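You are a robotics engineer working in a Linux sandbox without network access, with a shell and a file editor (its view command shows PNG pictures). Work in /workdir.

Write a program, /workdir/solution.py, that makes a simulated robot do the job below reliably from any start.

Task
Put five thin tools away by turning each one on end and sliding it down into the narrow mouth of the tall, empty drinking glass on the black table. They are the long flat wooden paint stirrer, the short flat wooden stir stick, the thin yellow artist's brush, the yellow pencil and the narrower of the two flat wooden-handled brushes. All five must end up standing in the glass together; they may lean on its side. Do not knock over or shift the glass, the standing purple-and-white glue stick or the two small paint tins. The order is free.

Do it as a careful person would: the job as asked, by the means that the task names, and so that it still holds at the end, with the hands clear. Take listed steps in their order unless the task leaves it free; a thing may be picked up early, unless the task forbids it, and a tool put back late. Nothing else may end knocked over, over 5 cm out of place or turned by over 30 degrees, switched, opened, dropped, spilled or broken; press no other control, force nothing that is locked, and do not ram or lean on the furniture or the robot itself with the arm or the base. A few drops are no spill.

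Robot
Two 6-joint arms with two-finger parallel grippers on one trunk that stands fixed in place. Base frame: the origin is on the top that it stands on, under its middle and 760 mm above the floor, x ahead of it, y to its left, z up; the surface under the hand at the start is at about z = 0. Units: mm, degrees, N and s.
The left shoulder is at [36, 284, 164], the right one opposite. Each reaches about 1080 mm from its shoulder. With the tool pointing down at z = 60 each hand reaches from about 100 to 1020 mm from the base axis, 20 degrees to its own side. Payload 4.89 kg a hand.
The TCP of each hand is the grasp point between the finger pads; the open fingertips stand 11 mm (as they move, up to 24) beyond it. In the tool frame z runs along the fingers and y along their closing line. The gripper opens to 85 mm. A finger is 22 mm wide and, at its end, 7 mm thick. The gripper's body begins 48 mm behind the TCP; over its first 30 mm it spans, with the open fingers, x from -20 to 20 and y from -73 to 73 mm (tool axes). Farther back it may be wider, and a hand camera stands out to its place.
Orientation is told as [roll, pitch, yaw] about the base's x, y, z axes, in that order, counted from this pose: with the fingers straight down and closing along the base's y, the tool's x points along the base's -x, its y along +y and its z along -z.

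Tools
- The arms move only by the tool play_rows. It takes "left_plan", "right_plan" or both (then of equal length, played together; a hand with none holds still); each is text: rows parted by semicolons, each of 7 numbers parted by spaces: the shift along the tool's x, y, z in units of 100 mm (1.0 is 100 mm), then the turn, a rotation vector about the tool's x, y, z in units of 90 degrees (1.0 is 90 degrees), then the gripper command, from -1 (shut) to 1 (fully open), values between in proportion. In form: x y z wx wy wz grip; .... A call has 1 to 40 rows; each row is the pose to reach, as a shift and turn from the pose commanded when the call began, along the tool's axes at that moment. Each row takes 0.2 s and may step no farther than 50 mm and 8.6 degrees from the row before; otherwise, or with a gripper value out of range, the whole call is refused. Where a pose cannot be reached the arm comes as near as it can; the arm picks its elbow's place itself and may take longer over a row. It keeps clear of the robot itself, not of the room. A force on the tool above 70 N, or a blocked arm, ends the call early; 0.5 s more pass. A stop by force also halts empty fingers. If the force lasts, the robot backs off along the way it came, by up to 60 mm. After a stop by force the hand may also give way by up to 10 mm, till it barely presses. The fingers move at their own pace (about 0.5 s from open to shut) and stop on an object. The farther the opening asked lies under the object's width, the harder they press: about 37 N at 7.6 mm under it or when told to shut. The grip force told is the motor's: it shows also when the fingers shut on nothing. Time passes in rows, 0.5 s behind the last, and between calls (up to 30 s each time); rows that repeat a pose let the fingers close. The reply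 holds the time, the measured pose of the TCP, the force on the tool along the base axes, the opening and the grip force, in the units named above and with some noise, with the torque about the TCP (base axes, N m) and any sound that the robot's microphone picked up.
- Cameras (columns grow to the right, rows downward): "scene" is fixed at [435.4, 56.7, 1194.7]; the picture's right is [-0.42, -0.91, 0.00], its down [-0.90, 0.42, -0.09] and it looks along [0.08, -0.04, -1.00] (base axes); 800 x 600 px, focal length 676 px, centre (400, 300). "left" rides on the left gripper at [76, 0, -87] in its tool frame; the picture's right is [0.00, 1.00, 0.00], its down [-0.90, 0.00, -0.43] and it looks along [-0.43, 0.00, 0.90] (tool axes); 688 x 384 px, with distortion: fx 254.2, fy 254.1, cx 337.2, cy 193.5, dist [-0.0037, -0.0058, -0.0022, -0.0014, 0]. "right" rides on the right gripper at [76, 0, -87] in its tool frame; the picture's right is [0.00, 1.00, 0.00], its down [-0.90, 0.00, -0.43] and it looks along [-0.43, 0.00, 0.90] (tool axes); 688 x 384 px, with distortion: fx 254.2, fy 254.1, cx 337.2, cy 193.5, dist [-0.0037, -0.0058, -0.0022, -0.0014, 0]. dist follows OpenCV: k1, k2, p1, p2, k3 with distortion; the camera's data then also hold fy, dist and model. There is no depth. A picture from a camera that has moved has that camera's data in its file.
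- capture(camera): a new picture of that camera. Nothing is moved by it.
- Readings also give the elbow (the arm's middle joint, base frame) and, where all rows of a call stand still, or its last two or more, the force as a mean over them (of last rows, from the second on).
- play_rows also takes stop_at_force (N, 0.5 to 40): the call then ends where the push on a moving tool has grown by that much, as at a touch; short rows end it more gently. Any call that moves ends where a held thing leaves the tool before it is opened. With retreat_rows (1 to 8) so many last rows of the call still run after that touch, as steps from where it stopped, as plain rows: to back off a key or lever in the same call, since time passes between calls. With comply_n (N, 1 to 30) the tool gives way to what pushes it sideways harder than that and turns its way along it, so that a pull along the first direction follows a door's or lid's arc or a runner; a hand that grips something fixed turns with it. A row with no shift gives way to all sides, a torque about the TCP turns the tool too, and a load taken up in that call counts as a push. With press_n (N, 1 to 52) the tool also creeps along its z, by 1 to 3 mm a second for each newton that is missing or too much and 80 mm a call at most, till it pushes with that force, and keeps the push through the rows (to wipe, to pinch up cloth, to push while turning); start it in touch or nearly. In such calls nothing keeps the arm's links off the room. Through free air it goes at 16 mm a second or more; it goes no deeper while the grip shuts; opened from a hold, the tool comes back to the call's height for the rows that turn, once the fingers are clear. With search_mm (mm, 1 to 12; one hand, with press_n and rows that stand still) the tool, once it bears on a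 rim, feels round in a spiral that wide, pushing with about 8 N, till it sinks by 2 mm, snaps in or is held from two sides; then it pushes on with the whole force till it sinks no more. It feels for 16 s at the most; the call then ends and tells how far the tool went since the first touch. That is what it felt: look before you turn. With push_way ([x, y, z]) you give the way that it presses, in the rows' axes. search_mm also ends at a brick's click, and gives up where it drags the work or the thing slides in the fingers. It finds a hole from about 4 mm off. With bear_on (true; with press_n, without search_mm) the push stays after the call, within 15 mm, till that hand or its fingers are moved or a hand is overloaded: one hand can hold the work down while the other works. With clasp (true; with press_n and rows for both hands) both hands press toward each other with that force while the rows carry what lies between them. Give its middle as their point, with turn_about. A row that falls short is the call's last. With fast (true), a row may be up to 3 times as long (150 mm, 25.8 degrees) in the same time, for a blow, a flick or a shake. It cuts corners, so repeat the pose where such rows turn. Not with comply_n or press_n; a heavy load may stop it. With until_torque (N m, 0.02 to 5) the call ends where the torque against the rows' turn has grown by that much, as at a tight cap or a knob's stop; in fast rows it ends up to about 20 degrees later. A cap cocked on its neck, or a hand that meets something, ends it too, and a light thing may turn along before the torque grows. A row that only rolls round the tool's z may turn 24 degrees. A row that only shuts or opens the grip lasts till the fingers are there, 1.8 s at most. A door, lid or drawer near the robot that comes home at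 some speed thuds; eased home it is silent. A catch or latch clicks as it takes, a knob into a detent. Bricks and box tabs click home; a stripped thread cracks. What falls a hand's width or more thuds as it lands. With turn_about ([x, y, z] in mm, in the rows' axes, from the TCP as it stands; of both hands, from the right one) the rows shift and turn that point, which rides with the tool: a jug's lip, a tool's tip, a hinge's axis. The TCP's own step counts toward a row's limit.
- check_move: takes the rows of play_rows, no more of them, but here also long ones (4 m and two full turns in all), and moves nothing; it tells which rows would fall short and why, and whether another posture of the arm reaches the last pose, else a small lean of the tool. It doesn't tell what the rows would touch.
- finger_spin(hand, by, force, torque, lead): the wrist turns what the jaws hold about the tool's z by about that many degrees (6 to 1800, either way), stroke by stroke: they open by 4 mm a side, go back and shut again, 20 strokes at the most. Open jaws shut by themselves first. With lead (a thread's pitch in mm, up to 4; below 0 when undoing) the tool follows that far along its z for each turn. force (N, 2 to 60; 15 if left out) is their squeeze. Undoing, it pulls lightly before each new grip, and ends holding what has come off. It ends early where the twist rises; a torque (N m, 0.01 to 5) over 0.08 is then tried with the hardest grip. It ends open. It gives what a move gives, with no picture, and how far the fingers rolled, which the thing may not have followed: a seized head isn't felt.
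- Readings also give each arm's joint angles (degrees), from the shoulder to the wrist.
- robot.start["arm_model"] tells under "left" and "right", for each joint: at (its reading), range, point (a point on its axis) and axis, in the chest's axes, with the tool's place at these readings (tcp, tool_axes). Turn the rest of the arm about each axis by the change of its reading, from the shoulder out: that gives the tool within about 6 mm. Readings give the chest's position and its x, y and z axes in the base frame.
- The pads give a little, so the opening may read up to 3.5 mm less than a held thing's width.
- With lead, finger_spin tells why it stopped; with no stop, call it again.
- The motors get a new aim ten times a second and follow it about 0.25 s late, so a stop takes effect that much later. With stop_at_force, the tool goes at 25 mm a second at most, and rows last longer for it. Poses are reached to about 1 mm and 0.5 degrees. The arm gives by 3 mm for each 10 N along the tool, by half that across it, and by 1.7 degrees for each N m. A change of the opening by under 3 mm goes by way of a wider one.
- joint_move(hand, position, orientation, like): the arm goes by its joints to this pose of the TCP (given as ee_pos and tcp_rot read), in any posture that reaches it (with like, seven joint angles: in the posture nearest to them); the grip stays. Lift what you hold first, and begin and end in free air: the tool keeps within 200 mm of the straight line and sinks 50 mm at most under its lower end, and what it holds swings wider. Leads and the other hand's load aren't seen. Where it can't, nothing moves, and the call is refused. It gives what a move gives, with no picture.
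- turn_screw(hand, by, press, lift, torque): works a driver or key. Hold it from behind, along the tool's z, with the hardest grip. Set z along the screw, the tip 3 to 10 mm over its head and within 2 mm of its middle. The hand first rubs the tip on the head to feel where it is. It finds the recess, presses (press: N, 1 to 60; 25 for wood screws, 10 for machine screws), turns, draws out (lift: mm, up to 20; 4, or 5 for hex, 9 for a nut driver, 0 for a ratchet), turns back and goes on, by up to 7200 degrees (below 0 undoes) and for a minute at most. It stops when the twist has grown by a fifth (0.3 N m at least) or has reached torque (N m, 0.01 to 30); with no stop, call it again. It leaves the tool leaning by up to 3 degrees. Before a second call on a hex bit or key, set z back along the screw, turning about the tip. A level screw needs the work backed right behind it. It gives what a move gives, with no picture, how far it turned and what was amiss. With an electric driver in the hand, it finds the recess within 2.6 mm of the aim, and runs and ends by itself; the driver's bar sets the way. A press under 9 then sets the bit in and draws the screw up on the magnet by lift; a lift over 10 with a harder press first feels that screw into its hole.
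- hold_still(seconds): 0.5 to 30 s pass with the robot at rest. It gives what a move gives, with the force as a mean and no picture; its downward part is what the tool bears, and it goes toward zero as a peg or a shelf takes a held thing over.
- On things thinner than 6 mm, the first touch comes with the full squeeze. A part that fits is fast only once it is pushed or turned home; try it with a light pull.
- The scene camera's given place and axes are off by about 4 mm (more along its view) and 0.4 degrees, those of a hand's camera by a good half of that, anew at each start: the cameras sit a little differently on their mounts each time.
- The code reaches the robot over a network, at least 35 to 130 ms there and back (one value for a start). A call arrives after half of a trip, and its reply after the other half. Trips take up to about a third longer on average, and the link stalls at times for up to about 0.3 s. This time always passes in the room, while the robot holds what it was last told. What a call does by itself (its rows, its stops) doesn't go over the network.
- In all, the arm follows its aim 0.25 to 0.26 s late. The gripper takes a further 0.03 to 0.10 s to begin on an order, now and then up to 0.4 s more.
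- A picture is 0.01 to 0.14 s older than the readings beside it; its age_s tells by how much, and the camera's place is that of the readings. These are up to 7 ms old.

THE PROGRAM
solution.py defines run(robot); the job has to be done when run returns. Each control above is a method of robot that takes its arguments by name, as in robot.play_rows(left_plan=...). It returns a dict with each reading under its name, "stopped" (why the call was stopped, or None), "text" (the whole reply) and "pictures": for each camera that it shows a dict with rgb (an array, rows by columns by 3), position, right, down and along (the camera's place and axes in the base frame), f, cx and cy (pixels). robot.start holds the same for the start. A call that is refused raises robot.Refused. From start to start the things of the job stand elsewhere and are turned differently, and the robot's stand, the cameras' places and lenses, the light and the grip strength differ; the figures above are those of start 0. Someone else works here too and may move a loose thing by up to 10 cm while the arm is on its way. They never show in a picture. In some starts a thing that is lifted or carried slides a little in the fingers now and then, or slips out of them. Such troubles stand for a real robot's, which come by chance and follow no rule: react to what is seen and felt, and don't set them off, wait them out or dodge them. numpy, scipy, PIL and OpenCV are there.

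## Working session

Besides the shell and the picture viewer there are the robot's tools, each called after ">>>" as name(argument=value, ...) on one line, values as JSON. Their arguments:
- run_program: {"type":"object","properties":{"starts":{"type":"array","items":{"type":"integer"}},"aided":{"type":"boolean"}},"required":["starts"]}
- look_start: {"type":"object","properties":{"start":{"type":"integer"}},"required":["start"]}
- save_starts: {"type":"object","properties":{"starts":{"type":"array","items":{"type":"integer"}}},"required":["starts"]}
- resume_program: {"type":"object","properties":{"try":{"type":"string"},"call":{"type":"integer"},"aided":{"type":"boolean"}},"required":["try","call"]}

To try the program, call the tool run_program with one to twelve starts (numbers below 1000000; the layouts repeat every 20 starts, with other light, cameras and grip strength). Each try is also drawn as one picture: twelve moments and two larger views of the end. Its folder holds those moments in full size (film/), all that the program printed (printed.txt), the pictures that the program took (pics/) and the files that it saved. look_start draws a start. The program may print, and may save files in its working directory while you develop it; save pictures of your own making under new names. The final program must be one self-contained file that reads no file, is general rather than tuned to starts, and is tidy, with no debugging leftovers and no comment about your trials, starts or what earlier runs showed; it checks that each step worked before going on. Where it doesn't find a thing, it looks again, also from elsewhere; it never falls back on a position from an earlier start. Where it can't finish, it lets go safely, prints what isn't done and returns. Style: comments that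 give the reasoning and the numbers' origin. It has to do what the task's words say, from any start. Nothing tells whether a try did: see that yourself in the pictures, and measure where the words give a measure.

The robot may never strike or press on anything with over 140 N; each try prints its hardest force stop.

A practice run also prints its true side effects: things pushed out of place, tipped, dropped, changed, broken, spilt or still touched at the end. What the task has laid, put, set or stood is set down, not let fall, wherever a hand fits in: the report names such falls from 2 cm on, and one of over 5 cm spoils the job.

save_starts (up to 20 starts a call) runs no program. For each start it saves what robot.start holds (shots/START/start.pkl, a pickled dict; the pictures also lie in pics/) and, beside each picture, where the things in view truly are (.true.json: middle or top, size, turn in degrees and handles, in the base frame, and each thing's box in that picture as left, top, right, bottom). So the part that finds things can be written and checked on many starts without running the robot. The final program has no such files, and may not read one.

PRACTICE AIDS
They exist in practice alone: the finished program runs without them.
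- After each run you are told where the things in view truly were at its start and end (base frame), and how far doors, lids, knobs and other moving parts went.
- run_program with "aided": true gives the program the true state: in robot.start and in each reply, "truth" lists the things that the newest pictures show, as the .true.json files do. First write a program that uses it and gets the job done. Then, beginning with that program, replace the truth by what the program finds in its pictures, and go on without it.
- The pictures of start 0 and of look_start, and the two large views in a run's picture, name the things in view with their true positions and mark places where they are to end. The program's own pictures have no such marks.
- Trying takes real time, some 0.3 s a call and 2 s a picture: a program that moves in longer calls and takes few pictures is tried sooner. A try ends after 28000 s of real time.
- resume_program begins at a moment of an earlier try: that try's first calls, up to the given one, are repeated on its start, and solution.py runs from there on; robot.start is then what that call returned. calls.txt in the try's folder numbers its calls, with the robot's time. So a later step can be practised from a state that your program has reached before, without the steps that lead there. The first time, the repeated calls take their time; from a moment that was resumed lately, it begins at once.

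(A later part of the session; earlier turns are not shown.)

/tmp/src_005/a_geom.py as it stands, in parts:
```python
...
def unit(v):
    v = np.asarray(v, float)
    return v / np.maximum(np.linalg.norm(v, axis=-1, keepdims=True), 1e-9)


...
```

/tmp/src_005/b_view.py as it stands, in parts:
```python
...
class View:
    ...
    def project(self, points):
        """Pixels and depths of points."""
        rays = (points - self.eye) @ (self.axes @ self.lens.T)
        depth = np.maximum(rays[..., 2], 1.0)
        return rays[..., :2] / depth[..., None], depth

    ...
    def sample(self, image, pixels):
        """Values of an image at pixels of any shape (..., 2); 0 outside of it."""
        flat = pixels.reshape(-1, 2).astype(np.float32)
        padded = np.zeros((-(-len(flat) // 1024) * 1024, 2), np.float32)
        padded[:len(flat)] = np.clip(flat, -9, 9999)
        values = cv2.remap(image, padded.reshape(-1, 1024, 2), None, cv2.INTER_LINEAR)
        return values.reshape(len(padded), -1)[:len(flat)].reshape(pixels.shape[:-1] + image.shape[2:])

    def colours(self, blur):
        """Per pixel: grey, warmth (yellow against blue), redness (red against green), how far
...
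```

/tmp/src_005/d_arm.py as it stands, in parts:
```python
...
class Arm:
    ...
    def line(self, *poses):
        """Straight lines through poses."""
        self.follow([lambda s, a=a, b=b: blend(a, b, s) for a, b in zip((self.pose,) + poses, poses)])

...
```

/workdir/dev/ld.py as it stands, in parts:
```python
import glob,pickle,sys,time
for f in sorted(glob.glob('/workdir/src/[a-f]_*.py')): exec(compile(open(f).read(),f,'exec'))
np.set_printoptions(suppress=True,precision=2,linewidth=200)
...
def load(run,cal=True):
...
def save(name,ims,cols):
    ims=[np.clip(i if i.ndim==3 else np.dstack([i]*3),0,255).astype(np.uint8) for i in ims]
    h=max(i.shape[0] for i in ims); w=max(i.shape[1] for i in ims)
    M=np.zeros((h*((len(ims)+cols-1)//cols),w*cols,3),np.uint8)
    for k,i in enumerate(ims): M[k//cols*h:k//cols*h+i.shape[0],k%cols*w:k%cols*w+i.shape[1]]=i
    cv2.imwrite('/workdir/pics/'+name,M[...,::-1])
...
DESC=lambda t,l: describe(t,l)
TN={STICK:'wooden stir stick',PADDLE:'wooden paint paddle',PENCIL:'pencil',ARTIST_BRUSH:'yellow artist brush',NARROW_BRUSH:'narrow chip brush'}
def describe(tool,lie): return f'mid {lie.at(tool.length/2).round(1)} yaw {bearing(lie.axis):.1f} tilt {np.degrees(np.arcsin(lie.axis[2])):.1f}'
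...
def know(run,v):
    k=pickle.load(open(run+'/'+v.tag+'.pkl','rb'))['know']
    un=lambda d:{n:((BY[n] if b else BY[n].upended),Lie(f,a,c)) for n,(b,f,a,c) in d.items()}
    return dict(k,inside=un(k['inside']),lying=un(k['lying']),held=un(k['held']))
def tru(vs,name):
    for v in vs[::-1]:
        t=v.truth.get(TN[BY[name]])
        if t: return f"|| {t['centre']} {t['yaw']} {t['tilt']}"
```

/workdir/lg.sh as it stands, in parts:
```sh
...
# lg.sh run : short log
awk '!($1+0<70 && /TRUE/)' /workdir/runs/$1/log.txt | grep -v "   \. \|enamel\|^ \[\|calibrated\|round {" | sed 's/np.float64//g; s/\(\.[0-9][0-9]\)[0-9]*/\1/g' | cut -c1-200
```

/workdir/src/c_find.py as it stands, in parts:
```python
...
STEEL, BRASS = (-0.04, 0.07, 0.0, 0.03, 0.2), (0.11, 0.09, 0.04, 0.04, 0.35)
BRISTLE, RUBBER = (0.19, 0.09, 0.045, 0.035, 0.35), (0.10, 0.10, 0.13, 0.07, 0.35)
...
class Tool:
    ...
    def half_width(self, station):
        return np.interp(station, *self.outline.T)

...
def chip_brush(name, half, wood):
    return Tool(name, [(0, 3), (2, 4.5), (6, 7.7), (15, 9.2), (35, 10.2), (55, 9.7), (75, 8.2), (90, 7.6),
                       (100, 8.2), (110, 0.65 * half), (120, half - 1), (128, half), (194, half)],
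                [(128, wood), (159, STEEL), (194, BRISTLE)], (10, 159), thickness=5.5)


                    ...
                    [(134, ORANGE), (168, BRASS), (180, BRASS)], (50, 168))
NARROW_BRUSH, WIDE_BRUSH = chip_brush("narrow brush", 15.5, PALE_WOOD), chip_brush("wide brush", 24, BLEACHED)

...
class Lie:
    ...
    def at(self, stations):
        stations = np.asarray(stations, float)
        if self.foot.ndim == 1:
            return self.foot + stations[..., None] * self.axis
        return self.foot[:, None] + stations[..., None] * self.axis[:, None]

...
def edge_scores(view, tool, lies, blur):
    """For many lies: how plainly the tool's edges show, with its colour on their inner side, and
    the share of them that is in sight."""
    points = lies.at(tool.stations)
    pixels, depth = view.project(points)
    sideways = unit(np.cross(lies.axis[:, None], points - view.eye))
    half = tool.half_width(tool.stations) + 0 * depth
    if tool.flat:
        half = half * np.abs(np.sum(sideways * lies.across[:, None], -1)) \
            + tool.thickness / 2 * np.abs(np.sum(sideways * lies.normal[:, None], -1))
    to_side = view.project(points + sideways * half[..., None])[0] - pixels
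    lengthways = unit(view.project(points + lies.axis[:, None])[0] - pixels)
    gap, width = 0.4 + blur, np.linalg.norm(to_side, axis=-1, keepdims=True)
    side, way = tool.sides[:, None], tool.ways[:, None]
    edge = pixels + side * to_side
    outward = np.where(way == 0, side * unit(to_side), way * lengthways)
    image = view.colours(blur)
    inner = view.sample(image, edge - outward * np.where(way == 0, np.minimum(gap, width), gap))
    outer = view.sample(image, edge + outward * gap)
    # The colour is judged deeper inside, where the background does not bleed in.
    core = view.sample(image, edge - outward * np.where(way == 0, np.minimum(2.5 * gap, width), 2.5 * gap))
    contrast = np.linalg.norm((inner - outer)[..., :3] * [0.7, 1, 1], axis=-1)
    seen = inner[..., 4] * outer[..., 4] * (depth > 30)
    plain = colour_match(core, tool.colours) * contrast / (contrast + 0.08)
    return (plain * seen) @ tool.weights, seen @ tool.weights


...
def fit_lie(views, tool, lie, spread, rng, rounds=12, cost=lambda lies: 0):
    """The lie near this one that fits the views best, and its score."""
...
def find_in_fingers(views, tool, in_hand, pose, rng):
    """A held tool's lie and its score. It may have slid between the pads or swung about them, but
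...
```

```bash
cd /workdir; cat > /tmp/h2.py <<'E'
exec(open('/workdir/dev/ld.py').read())
rng=np.random.default_rng(0)
ims=[]
def rect(v,tool,lie,off):
    s,t=np.meshgrid(np.arange(-10,205,.125),np.arange(-24,24,.125))
    P=lie.foot+s[...,None]*lie.axis+t[...,None]*lie.across+off*lie.normal*np.sign(lie.normal@(v.eye-lie.foot))
    px=v.project(P)[0].astype(np.float32)
    im=cv2.remap(v.rgb,px,None,cv2.INTER_CUBIC).copy()
    for st in np.arange(0,195,2):
        for sd in (-1,1): cv2.circle(im,(int((st+10)*8),int((sd*tool.half_width(st)+24)*8)),1,(0,255,0),-1)
    for e,_ in tool.bands: cv2.line(im,(int((e+10)*8),0),(int((e+10)*8),40),(255,0,0),1)
    cv2.line(im,(80,0),(80,40),(255,0,0),1)
    cv2.putText(im,v.tag,(3,22),0,.7,(0,255,0)); return im
run='/workdir/runs/005_start1'; V={int(v.tag[:3]):v for v in load(run)}
t=V[91].truth['narrow chip brush']; print(t)
lie,s=fit_lie([V[89],V[91],V[94]],NARROW_BRUSH,know(run,V[94])['lying']['narrow brush'][1],[2,1,2,1,2,0],rng); print(describe(NARROW_BRUSH,lie),s)
for n in (89,94): ims.append(rect(V[n],NARROW_BRUSH,lie,0))
k=know(run,V[106]); tool,ih=k['held']['narrow brush']
lie,s=find_in_fingers([V[105],V[106]],tool,ih,V[106].hand_pose,rng); print(describe(tool,lie),tru([V[106]],'narrow brush'))
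ims.append(rect(V[106],tool,lie,3))
for n in (89,91,94,105,106):
    v=V[n]; l=lie if n>100 else know(run,V[94])['lying']['narrow brush'][1]
    print(n,[v.sample(v.colours(.6),v.project(l.at(np.array([s])))[0])[0,:3].round(2) for s in (20,60,100,118,140,150,170,185)])
save('a.png',ims,1)
E
python3 /tmp/h2.py
```

```text
{'name': 'narrow chip brush', 'centre': [328.0, -13.0, 5.0], 'size': [194.0, 33.0, 8.0], 'yaw': 75.0, 'tilt': 1, 'foot_top_z': [0.0, 10.0]}
mid [327.8 -11.4   5.5] yaw 74.4 tilt -0.2 0.3750896081521745
mid [603.2  74.1 283.5] yaw -26.8 tilt 86.2 || [603.0, 74.0, 282.0] -28.0 86
89 [array([0.75, 0.09, 0.03], dtype=float32), array([0.73, 0.11, 0.04], dtype=float32), array([0.77, 0.12, 0.04], dtype=float32), array([0.8 , 0.11, 0.04], dtype=float32), array([0.59, 0.02, 0.03], dtype=float32), array([0.58, 0.01, 0.03], dtype=float32), array([0.64, 0.19, 0.05], dtype=float32), array([0.63, 0.19, 0.05], dtype=float32)]
91 [array([0.92, 0.04, 0.02], dtype=float32), array([0.74, 0.11, 0.04], dtype=float32), array([0.84, 0.12, 0.04], dtype=float32), array([0.83, 0.12, 0.04], dtype=float32), array([ 0.54, -0.  ,  0.01], dtype=float32), array([ 0.52, -0.01,  0.01], dtype=float32), array([0.62, 0.19, 0.05], dtype=float32), array([0.61, 0.18, 0.05], dtype=float32)]
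94 [array([0., 0., 0.], dtype=float32), array([0.79, 0.11, 0.04], dtype=float32), array([0.81, 0.13, 0.04], dtype=float32), array([0.79, 0.14, 0.05], dtype=float32), array([0.78, 0.07, 0.03], dtype=float32), array([0.68, 0.04, 0.03], dtype=float32), array([0.59, 0.22, 0.06], dtype=float32), array([0.5 , 0.21, 0.06], dtype=float32)]
105 [array([0.68, 0.07, 0.03], dtype=float32), array([0.71, 0.04, 0.02], dtype=float32), array([0.7 , 0.03, 0.02], dtype=float32), array([0.67, 0.05, 0.02], dtype=float32), array([ 0.53, -0.06, -0.01], dtype=float32), array([ 0.4 , -0.05, -0.01], dtype=float32), array([0.38, 0.12, 0.03], dtype=float32), array([ 0.33, -0.04,  0.  ], dtype=float32)]
106 [array([0., 0., 0.], dtype=float32), array([0.75, 0.03, 0.01], dtype=float32), array([0.77, 0.05, 0.02], dtype=float32), array([0.77, 0.05, 0.02], dtype=float32), array([ 0.59, -0.06, -0.  ], dtype=float32), array([ 0.5 , -0.04,  0.  ], dtype=float32), array([0.47, 0.13, 0.03], dtype=float32), array([0.5 , 0.13, 0.03], dtype=float32)]
```

View /workdir/pics/a.png

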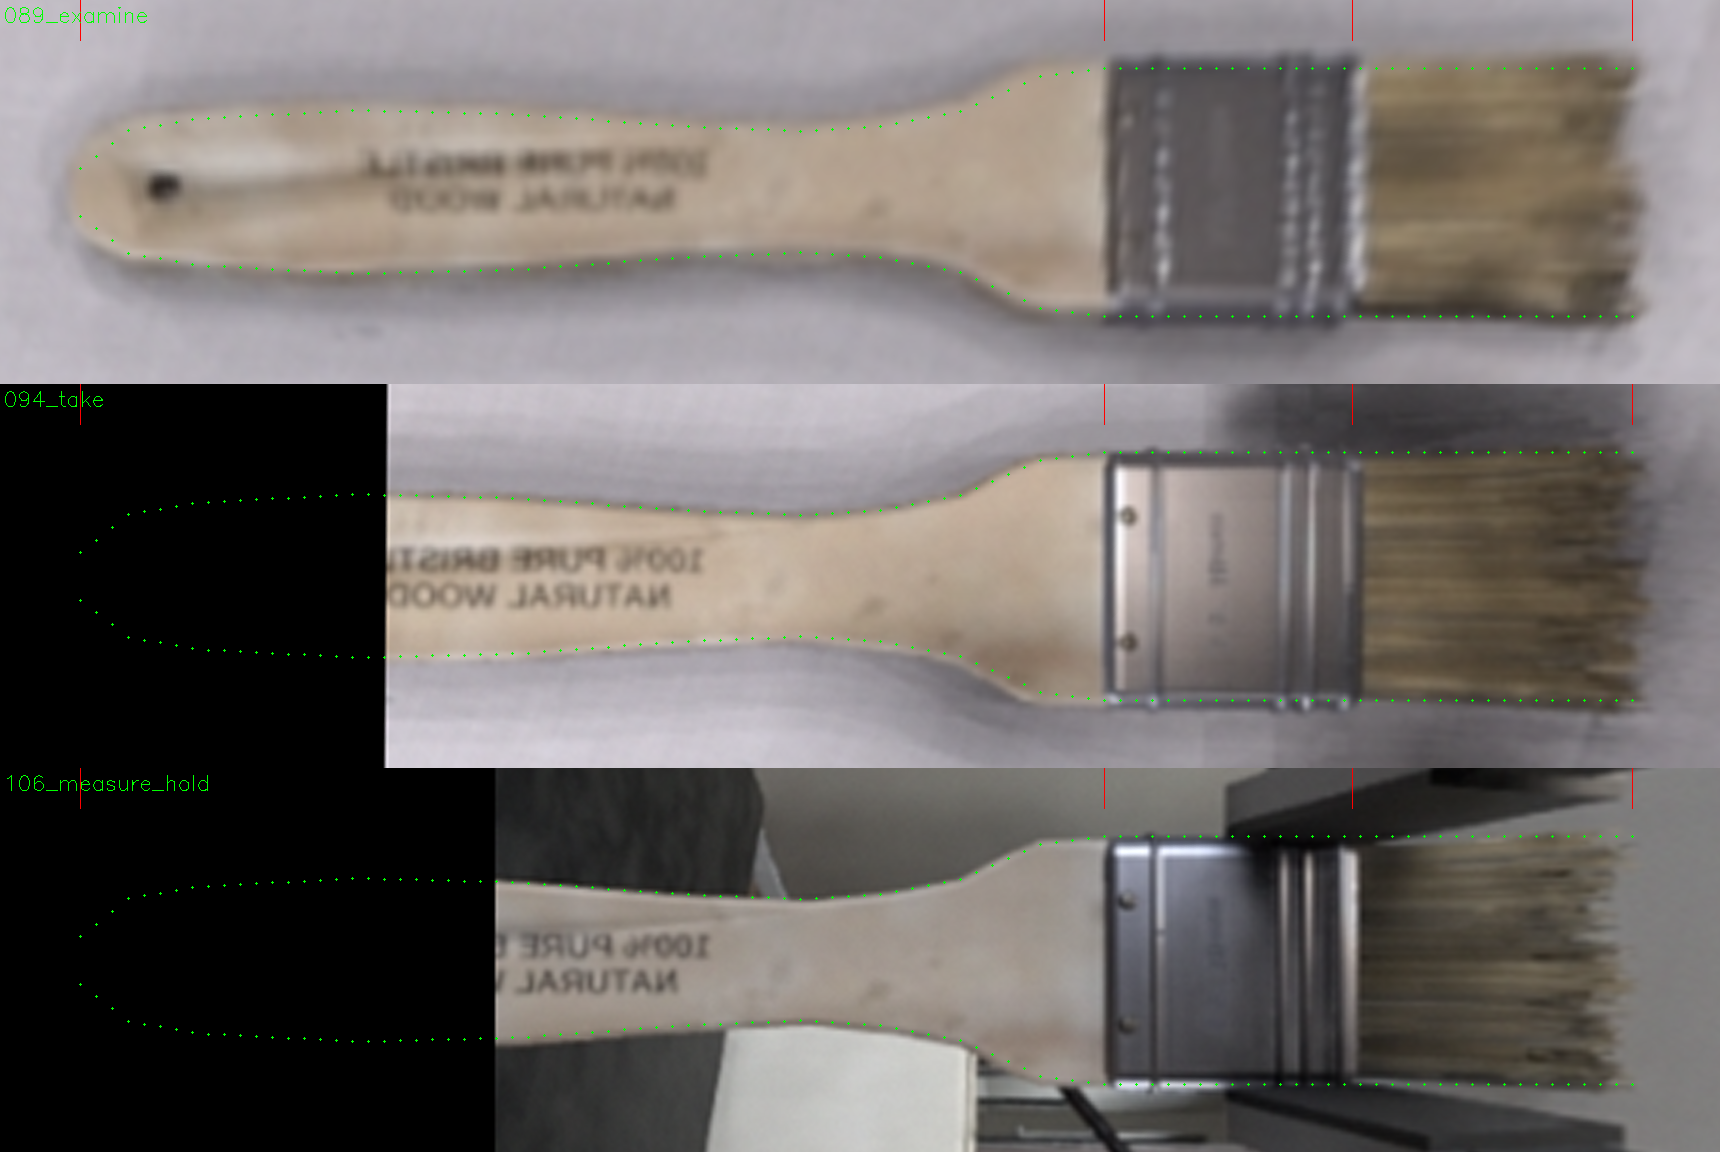

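```bash
cd /workdir; cat > dev/ed.py <<'E'
def sub(path, old, new):
    path='/workdir/src/'+path
    s=open(path).read(); assert s.count(old)==1,(path,old[:60],s.count(old)); open(path,'w').write(s.replace(old,new))
def cut(path, a, b, new):
    path='/workdir/src/'+path
    s=open(path).read(); assert s.count(a)==1,(path,a,s.count(a)); i=s.index(a); j=s.index(b,i) if b else len(s); open(path,'w').write(s[:i]+new+s[j:])
A,B,C,D,E,F='a_geom.py b_view.py c_find.py d_arm.py e_plan.py f_job.py'.split()
E
python3 - <<'E'
exec(open('/workdir/dev/ed.py').read())
cut(C,'''    points = lies.at(tool.stations)
    pixels, depth = view.project(points)''','''    to_side = view.project''','''    points, half = lies.at(tool.stations), tool.half_width(tool.stations)
    sideways = unit(np.cross(lies.axis, lies.foot - view.eye))[:, None]
    if tool.flat:
        # Seen face on, its outline is that of the nearer face; seen edge on, that of the nearer edge.
        facing, edge_on = [np.sum(sideways * way[:, None], -1, keepdims=True) for way in (lies.across, lies.normal)]
        for way, size, share in ((lies.normal, tool.thickness / 2, facing), (lies.across, half[:, None], edge_on)):
            toward = np.sign(np.sum((view.eye - lies.foot) * way, -1, keepdims=True)) * way
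            points = points + toward[:, None] * size * share ** 16
        half = half * np.abs(facing[..., 0]) + tool.thickness / 2 * np.abs(edge_on[..., 0])
    pixels, depth = view.project(points)
''')
sub(C,'[(128, wood), (159, STEEL), (194, BRISTLE)], (10, 159), thickness=5.5)','[(128, wood), (160, STEEL), (194, BRISTLE)], (10, 160), thickness=6)')
E
python3 /tmp/h1.py | grep -v glass
```

```text
052 stir stick 2 0.42 mid [602.7 106.1 247.1] yaw -27.3 tilt 86.5 || [604.0, 106.0, 248.0] 155.0 86 1.0 | off: 0.42 0.1
052 stir stick 1 0.58 mid [603.5 105.5 247.3] yaw -26.0 tilt 86.0 || [604.0, 106.0, 248.0] 155.0 86 0.0 | off: 0.58 2.1
109 narrow brush 2 0.37 mid [595.7 111.5 283.7] yaw -24.3 tilt 86.6 || [596.0, 111.0, 284.0] -25.0 86 1.1 | off: 0.37 0.1
109 narrow brush 1 0.43 mid [592.8 113.1 283.7] yaw -27.3 tilt 83.0 || [596.0, 111.0, 284.0] -25.0 86 0.5 | off: 0.43 1.1
140 artist's brush 2 0.55 mid [567.5  90.1 317.3] yaw -69.8 tilt 85.0 || [568.0, 90.0, 317.0] -71.0 86 0.2 | off: 0.56 0.1
140 artist's brush 1 0.53 mid [569.6  88.6 317.4] yaw -86.0 tilt 85.8 || [568.0, 90.0, 317.0] -71.0 86 0.0 | off: 0.53 3.1
172 pencil 2 0.51 mid [598.2 141.7 315.2] yaw 18.2 tilt 85.9 || [598.0, 142.0, 317.0] 26.0 87 0.2 | off: 0.51 0.5
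172 pencil 1 0.45 mid [599.9 140.7 316.4] yaw 82.6 tilt 85.9 || [598.0, 142.0, 317.0] 26.0 87 0.0 | off: 0.51 71.2
204 paint stirrer 2 0.47 mid [559.1 133.5 356.8] yaw 150.6 tilt 87.7 || [558.0, 134.0, 358.0] -21.0 92 0.2 | off: 0.47 0.1
204 paint stirrer 1 0.51 mid [558.7 133.7 356.2] yaw 150.5 tilt 86.8 || [558.0, 134.0, 358.0] -21.0 92 0.0 | off: 0.51 2.4
051 stir stick 2 0.4 mid [607.8  71.3 251.1] yaw -22.4 tilt 86.2 || [608.0, 71.0, 252.0] 163.0 86 0.9 | off: 0.41 0.1
051 stir stick 1 0.52 mid [608.4  70.8 251.3] yaw -19.2 tilt 86.0 || [608.0, 71.0, 252.0] 163.0 86 0.0 | off: 0.52 2.5
106 narrow brush 2 0.35 mid [602.4  74.9 283.1] yaw -27.3 tilt 86.5 || [603.0, 74.0, 282.0] -28.0 86 1.1 | off: 0.35 0.1
106 narrow brush 1 0.4 mid [600.5  76.1 283.4] yaw -28.6 tilt 83.3 || [603.0, 74.0, 282.0] -28.0 86 0.5 | off: 0.4 0.3
132 narrow brush 2 0.34 mid [606.   72.3 284.4] yaw -35.1 tilt 87.6 || [607.0, 72.0, 284.0] -38.0 87 1.0 | off: 0.34 0.0
132 narrow brush 1 0.39 mid [602.2  74.6 284.5] yaw -32.6 tilt 83.4 || [607.0, 72.0, 284.0] -38.0 87 0.5 | off: 0.39 0.1
158 narrow brush 2 0.35 mid [606.1  75.  283.1] yaw -30.0 tilt 88.2 || [607.0, 74.0, 282.0] -37.0 88 1.0 | off: 0.35 0.1
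158 narrow brush 1 0.4 mid [604.7  75.8 283.3] yaw -32.6 tilt 81.6 || [607.0, 74.0, 282.0] -37.0 88 0.5 | off: 0.41 3.3
184 artist's brush 2 0.5 mid [572.7  58.8 278. ] yaw -81.8 tilt 85.8 || [572.0, 59.0, 278.0] -79.0 88 0.2 | off: 0.51 0.2
184 artist's brush 1 0.52 mid [571.1  59.5 278.5] yaw -75.2 tilt 84.9 || [572.0, 59.0, 278.0] -79.0 88 0.0 | off: 0.47 16.4
218 pencil 2 0.6 mid [604.1 106.3 293. ] yaw 14.3 tilt 85.4 || [604.0, 106.0, 293.0] -152.0 88 0.2 | off: 0.6 0.1
218 pencil 1 0.6 mid [608.  103.9 293.9] yaw 90.1 tilt 85.6 || [604.0, 106.0, 293.0] -152.0 88 0.0 | off: 0.61 32.7
250 paint stirrer 2 0.44 mid [566.6  97.9 337.3] yaw 142.1 tilt 88.4 || [566.0, 98.0, 337.0] -34.0 92 1.0 | off: 0.44 0.1
250 paint stirrer 1 0.4 mid [569.7  96.2 337.4] yaw 147.7 tilt 85.8 || [566.0, 98.0, 337.0] -34.0 92 0.4 | off: 0.4 11.4
```

```bash
cd /workdir; grep "TRUE narrow\|grasp\|laid\|lay down\|shut" runs/005_start1/log.txt | sed 's/np.float64//g; s/\(\.[0-9][0-9]\)[0-9]*/\1/g' | cut -c1-150 | sed -n 4,34p; grep "   \. " runs/005_start0/log.txt | sed -n 14,75p | cut -c1-150
```

```text
 166.8 grasp False False 75 117.0 3.5 2 cover 22.8 drop 43.3 ((1.66), (26.80))
 195.5 shut 17.6 16.37 [ 0.5 -0.1  0.7]
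 196.7       TRUE narrow chip brush [372.0, -184.0, 93.0] -5.0 27 [45.0, 141.0]
 196.7 lay down mid [328.  -12.    2.8] yaw -106.0 tilt 0.0  || true [372.0, -184.0, 93.0] -5.0 27
 204.1       TRUE narrow chip brush [327.0, -13.0, 44.0] 74.0 11 [36.0, 53.0]
 205.3       TRUE narrow chip brush [326.0, -12.0, 15.0] 74.0 11 [6.0, 24.0]
 207.4       TRUE narrow chip brush [327.0, -12.0, 7.0] 74.0 11 [-2.0, 16.0]
 207.4 laid True [-0.05 -0.02  7.09] [-0.8 -0.7  0.6]
 209.7       TRUE narrow chip brush [328.0, -13.0, 5.0] 75.0 1 [0.0, 10.0]
 224.0 grasp True True 76 161 2.3 6 cover 18.1 drop 0.0 ((126.15), (23.79))
 237.9 shut 32.1 31.0 [-1.1  0.6  5.9]
 239.1       TRUE narrow chip brush [327.0, -14.0, 54.0] 75.0 1 [49.0, 59.0]
 246.6       TRUE narrow chip brush [603.0, 74.0, 282.0] -28.0 86 [185.0, 379.0]
 258.5 lay down mid [346.   24.    2.8] yaw -107.2 tilt -0.0  || true [603.0, 74.0, 282.0] -28.0 86
 266.8       TRUE narrow chip brush [348.0, 28.0, 50.0] -107.0 0 [45.0, 54.0]
 268.0       TRUE narrow chip brush [348.0, 27.0, 19.0] -107.0 1 [14.0, 25.0]
 271.0       TRUE narrow chip brush [346.0, 26.0, 5.0] -107.0 1 [1.0, 10.0]
 271.0 laid True [-0.69 -0.28  0.3 ] [ 0.3 -0.5  2.1]
 281.6 grasp True True 76 161 2.3 6 cover 18.1 drop 0.0 ((97.16), (23.79))
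 294.7 shut 32.0 31.0 [0.  0.6 0.3]
 295.9       TRUE narrow chip brush [346.0, 26.0, 55.0] -107.0 0 [51.0, 60.0]
 305.7       TRUE narrow chip brush [607.0, 71.0, 284.0] -38.0 87 [186.0, 381.0]
 317.4 lay down mid [328.   24.    2.8] yaw -88.5 tilt -0.0  || true [607.0, 71.0, 284.0] -38.0 87
 325.2       TRUE narrow chip brush [327.0, 28.0, 44.0] -89.0 1 [37.0, 51.0]
 326.4       TRUE narrow chip brush [329.0, 28.0, 15.0] -89.0 1 [8.0, 21.0]
 328.9       TRUE narrow chip brush [330.0, 26.0, 5.0] -89.0 0 [1.0, 9.0]
 328.9 laid True [ 1.08 -0.71  3.02] [ 0.5 -1.1  0.6]
 338.2 grasp True True 76 161 2.3 6 cover 18.1 drop 0.0 ((93.15), (23.79))
 351.3 shut 31.6 31.0 [-0.8  1.3  0.6]
 352.5       TRUE narrow chip brush [329.0, 25.0, 55.0] -89.0 0 [51.0, 60.0]
 361.7       TRUE narrow chip brush [607.0, 74.0, 282.0] -38.0 88 [185.0, 380.0]
  63.9    . 25 l swing<travel<survey 16 [495.7, 80.7, 313.3] [0.1, -0.4, 0.3] 85.2 [-0.6, -0.1, -1.0] 
  66.9    . 27 l swing<travel<survey 11 [349.8, -110.9, 281.2] [0.2, 10.2, -30.2] 85.2 [-0.2, 0.7, 0.0] 
  73.9    . 29 l swing<travel<look_at<find_glass<survey 14 [588.8, 120.6, 246.3] [-0.1, -4.8, 0.3] 85.2 [0.2, 0.1, 0.3] 
  76.5    . 31 l swing<travel<look_at<find_glass<survey 9 [625.9, 83.0, 228.2] [25.8, 16.1, 7.5] 85.2 [-0.1, 0.8, -0.3] 
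  79.9    . 33 l swing<travel<look_at<find_glass<survey 13 [626.3, 156.1, 227.8] [-25.9, 16.3, -7.8] 85.2 [0.6, 0.6, -0.3] 
 102.6    . 35 l swing<travel<look_at<examine<take 24 [783.7, 85.2, 164.6] [-27.4, 10.7, 84.1] 85.2 [0.3, 0.3, -0.8] 
 106.8    . 37 l swing<travel<look_at<examine<take 17 [843.8, 107.9, 163.2] [27.4, 10.4, 135.3] 85.2 [-0.1, -0.5, 0.8] 
 110.3    . 39 l swing<travel<take 12 [830.4, 131.2, 129.7] [0.1, 28.5, 90.3] 30.0 [0.1, -0.6, 0.6] 
 111.3    . 40 l line<take 2 [829.9, 130.9, 110.2] [-0.1, 28.0, 90.2] 30.0 [0.0, 0.4, 0.2] 
 112.7    . 42 l line<take 2 [830.9, 130.3, 107.1] [-0.1, 28.0, 90.2] 30.0 [-0.7, -0.2, 0.2] 
 113.7    . 43 l line<settle<take 2 [830.0, 130.9, 106.4] [0.1, 28.5, 89.9] 30.0 [0.2, 0.2, -0.5] 
 114.8    . 44 l line<settle<take 2 [829.6, 130.1, 106.6] [-0.1, 28.0, 89.8] 30.0 [0.0, -0.4, -0.8] 
 115.8    . 45 l line<settle<take 2 [830.0, 130.9, 106.5] [-0.1, 28.0, 89.8] 30.0 [0.5, 1.0, -0.1] 
 120.0    . 46 l feel<take 18 [829.7, 130.1, 89.1] [0.1, 28.3, 90.2] 30.0 [0.4, 0.5, -1.0] 
 121.5    . 47 l grip<take 3 [829.7, 130.1, 89.1] [0.0, 28.3, 90.3] 18.1 [0.5, 0.0, 0.1] 
 122.7    . 48 l line<take 3 [829.2, 131.1, 140.1] [0.1, 28.3, 90.3] 18.1 [-0.8, 0.5, -0.4] 
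 130.4    . 49 l swing<travel<stand_in_glass 34 [594.2, 111.4, 329.0] [-0.1, -58.3, -29.6] 18.1 [-0.6, 0.1, 0.4] 
 136.5    . 50 r swing<travel<look_at<watch<measure_hold<stand_in_glass 27 [506.2, -0.8, 333.5] [0.1, -28.1, 59.7] 85.4 [0.0, -0.3, 0.4] 
 138.0    . 53 l line<stand_in_glass 2 [593.1, 113.8, 317.5] [-0.1, -58.2, -30.1] 18.1 [0.6, 0.3, 0.3] 
 139.0    . 54 l line<settle<stand_in_glass 2 [593.6, 112.3, 318.7] [0.9, -58.2, -30.9] 18.1 [0.0, -0.5, -0.2] 
 140.1    . 55 l line<settle<stand_in_glass 2 [592.6, 112.8, 318.9] [-0.1, -58.2, -29.6] 18.1 [-0.5, -0.3, -0.5] 
 141.1    . 56 l line<settle<stand_in_glass 2 [592.7, 112.9, 317.7] [0.8, -58.2, -30.9] 18.1 [0.1, -0.4, -0.4] 
 142.1    . 57 l line<settle<stand_in_glass 2 [593.6, 112.5, 318.4] [-0.1, -58.2, -30.1] 18.1 [-0.7, -0.2, -0.2] 
 148.2    . 58 l feel<stand_in_glass 20 [585.3, 118.1, 185.2] [0.8, -58.1, -30.3] 18.1 [-0.4, 1.1, 0.3] 
 150.6    . 59 l feel<stand_in_glass 9 [586.1, 116.8, 175.2] [-0.1, -58.1, -30.0] 18.1 [0.4, 0.0, -0.1] 
 152.0    . 60 l grip<let_go<stand_in_glass 3 [586.1, 116.8, 175.2] [-0.2, -58.1, -30.0] 24.6 [0.7, 0.6, -0.3] 
 153.3    . 61 l line<stand_in_glass 3 [546.1, 141.3, 204.1] [-0.2, -58.2, -30.0] 24.6 [-1.3, -0.6, -0.3] 
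 155.8    . 62 l swing<travel<look_at<look_into_glass 9 [526.9, 149.5, 250.6] [-0.1, -21.9, -30.0] 85.0 [0.1, 0.2, 0.3] 
 157.0    . 64 r swing<travel<look_at<watch<look_into_glass 2 [505.7, -2.2, 331.8] [0.1, -28.1, 60.2] 85.4 [-0.2, -0.4, -1.1] 
 160.1    . 66 l swing<travel<look_at<look_into_glass 11 [632.5, 190.6, 235.8] [-34.8, 4.0, -32.9] 85.0 [0.7, -0.2, -0.2] 
 166.6    . 68 r swing<travel<park<take 27 [330.1, -470.4, 400.0] [-0.3, -0.1, 0.2] 85.4 [0.2, 0.7, 1.3] 
 171.6    . 69 l swing<travel<look_at<examine<take 18 [417.2, -116.0, 199.4] [-27.5, 10.7, -11.1] 85.0 [-0.1, -0.3, 0.0] 
 174.7    . 71 l swing<travel<look_at<examine<take 11 [398.6, -220.6, 174.3] [13.4, 6.0, -4.1] 85.0 [-0.9, 0.4, 0.4] 
 183.3    . 73 l swing<travel<take 9 [348.4, -180.7, 98.0] [-4.1, -24.9, -5.9] 19.7 [-1.0, -0.3, 0.4] 
 184.4    . 74 l line<take 2 [354.9, -182.5, 82.0] [-4.0, -24.9, -5.9] 19.7 [-0.6, -0.5, 0.4] 
 185.8    . 76 l line<take 2 [359.4, -183.0, 71.8] [-4.7, -25.2, -5.1] 19.7 [-0.1, 0.3, -0.4] 
 186.8    . 77 l line<settle<take 2 [360.2, -183.3, 72.6] [-4.2, -25.3, -5.9] 19.7 [-0.1, -0.3, 0.5] 
 187.8    . 78 l line<settle<take 2 [360.2, -184.1, 73.3] [-4.0, -24.9, -5.9] 19.7 [-0.1, -0.5, 0.4] 
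 188.9    . 79 l line<settle<take 2 [359.6, -183.0, 72.3] [-4.2, -25.3, -5.4] 19.7 [-0.1, -0.3, -0.1] 
 189.9    . 80 l line<settle<take 2 [359.2, -184.1, 73.2] [-4.6, -24.7, -5.3] 19.7 [0.4, -0.1, -0.1] 
 193.1    . 81 l feel<take 13 [364.4, -184.9, 61.8] [-4.3, -25.1, -5.8] 19.7 [-0.2, -0.5, 0.6] 
 194.6    . 82 l grip<take 3 [364.4, -184.9, 61.9] [-4.3, -25.1, -5.8] 18.1 [-0.6, -1.1, -0.2] 
 195.8    . 83 l line<take 3 [352.9, -180.2, 109.4] [-4.3, -25.1, -5.8] 18.1 [-0.6, -0.1, -0.1] 
 202.3    . 84 l swing<travel<lay_down 27 [344.7, -23.1, 67.4] [-0.2, -0.1, 74.2] 18.1 [0.0, -0.8, -1.1] 
 203.6    . 85 l line<lay_down 3 [343.3, -22.5, 37.1] [-0.2, -0.1, 74.2] 18.1 [-0.2, 0.0, -0.6] 
 206.0    . 86 l feel<lay_down 12 [343.9, -21.7, 27.8] [0.0, 0.0, 74.2] 18.1 [0.0, 0.5, 1.3] stopped in row 9 (left hand): the force on the tool chang
 207.0    . 87 l line<lay_down 2 [343.9, -21.7, 28.2] [0.0, 0.0, 74.2] 18.1 [-1.6, 0.1, -0.3] 
 208.4    . 88 l grip<let_go<lay_down 3 [343.9, -21.7, 28.1] [0.0, 0.0, 74.2] 30.8 [-0.4, 0.2, -0.3] 
 209.7    . 89 l line<lay_down 3 [345.1, -21.6, 79.5] [0.2, 0.1, 74.2] 30.8 [-0.1, 0.1, 0.5] 
 212.0    . 90 l swing<travel<look_at<examine<take 8 [298.0, 33.9, 115.9] [-27.7, 10.5, 68.6] 85.2 [-0.8, -0.6, -0.2] 
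 215.5    . 92 l swing<travel<look_at<examine<take 13 [411.8, 3.4, 114.1] [27.6, 10.7, 79.5] 85.2 [-0.4, 0.1, -0.4] 
 218.0    . 94 l swing<travel<take 7 [363.0, 47.0, 67.3] [0.2, 14.1, 74.6] 42.7 [0.4, -0.3, -0.2] 
 219.0    . 95 l line<take 2 [361.6, 46.3, 46.3] [-0.2, 14.1, 74.5] 42.7 [0.0, 0.0, 0.4] 
 220.4    . 97 l line<take 2 [364.1, 45.2, 37.3] [0.3, 14.0, 74.1] 42.7 [-0.5, 0.2, 0.4] 
 221.5    . 98 l line<settle<take 2 [362.8, 45.7, 37.3] [-0.2, 14.1, 74.0] 42.7 [-0.2, 0.1, -0.3] 
 222.5    . 99 l line<settle<take 2 [364.0, 45.2, 37.2] [-0.2, 13.8, 73.7] 42.7 [-0.1, 1.2, 0.1] 
 223.5    . 100 l line<settle<take 2 [363.4, 45.5, 36.2] [0.3, 13.7, 73.8] 42.7 [-0.7, -0.2, 0.4] 
 224.6    . 101 l line<settle<take 2 [363.0, 45.9, 37.0] [-0.2, 14.3, 74.2] 42.7 [-0.1, -0.6, -0.1] 
 228.4    . 102 l feel<take 14 [364.3, 45.1, 25.3] [0.2, 13.7, 73.8] 42.7 [0.1, 0.3, 0.5] stopped in row 14 (left hand): the force on the tool changed
 229.4    . 103 l line<take 2 [364.3, 45.1, 25.4] [0.2, 13.7, 73.8] 42.7 [0.5, -0.3, 0.6] 
 231.1    . 104 l grip<take 3 [364.2, 45.5, 26.4] [0.0, 13.7, 73.8] 32.0 [0.1, 0.2, 3.7] 
 232.3    . 105 l line<take 3 [363.9, 45.6, 75.4] [0.1, 13.7, 73.8] 32.0 [0.3, -0.1, -1.2] 
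```

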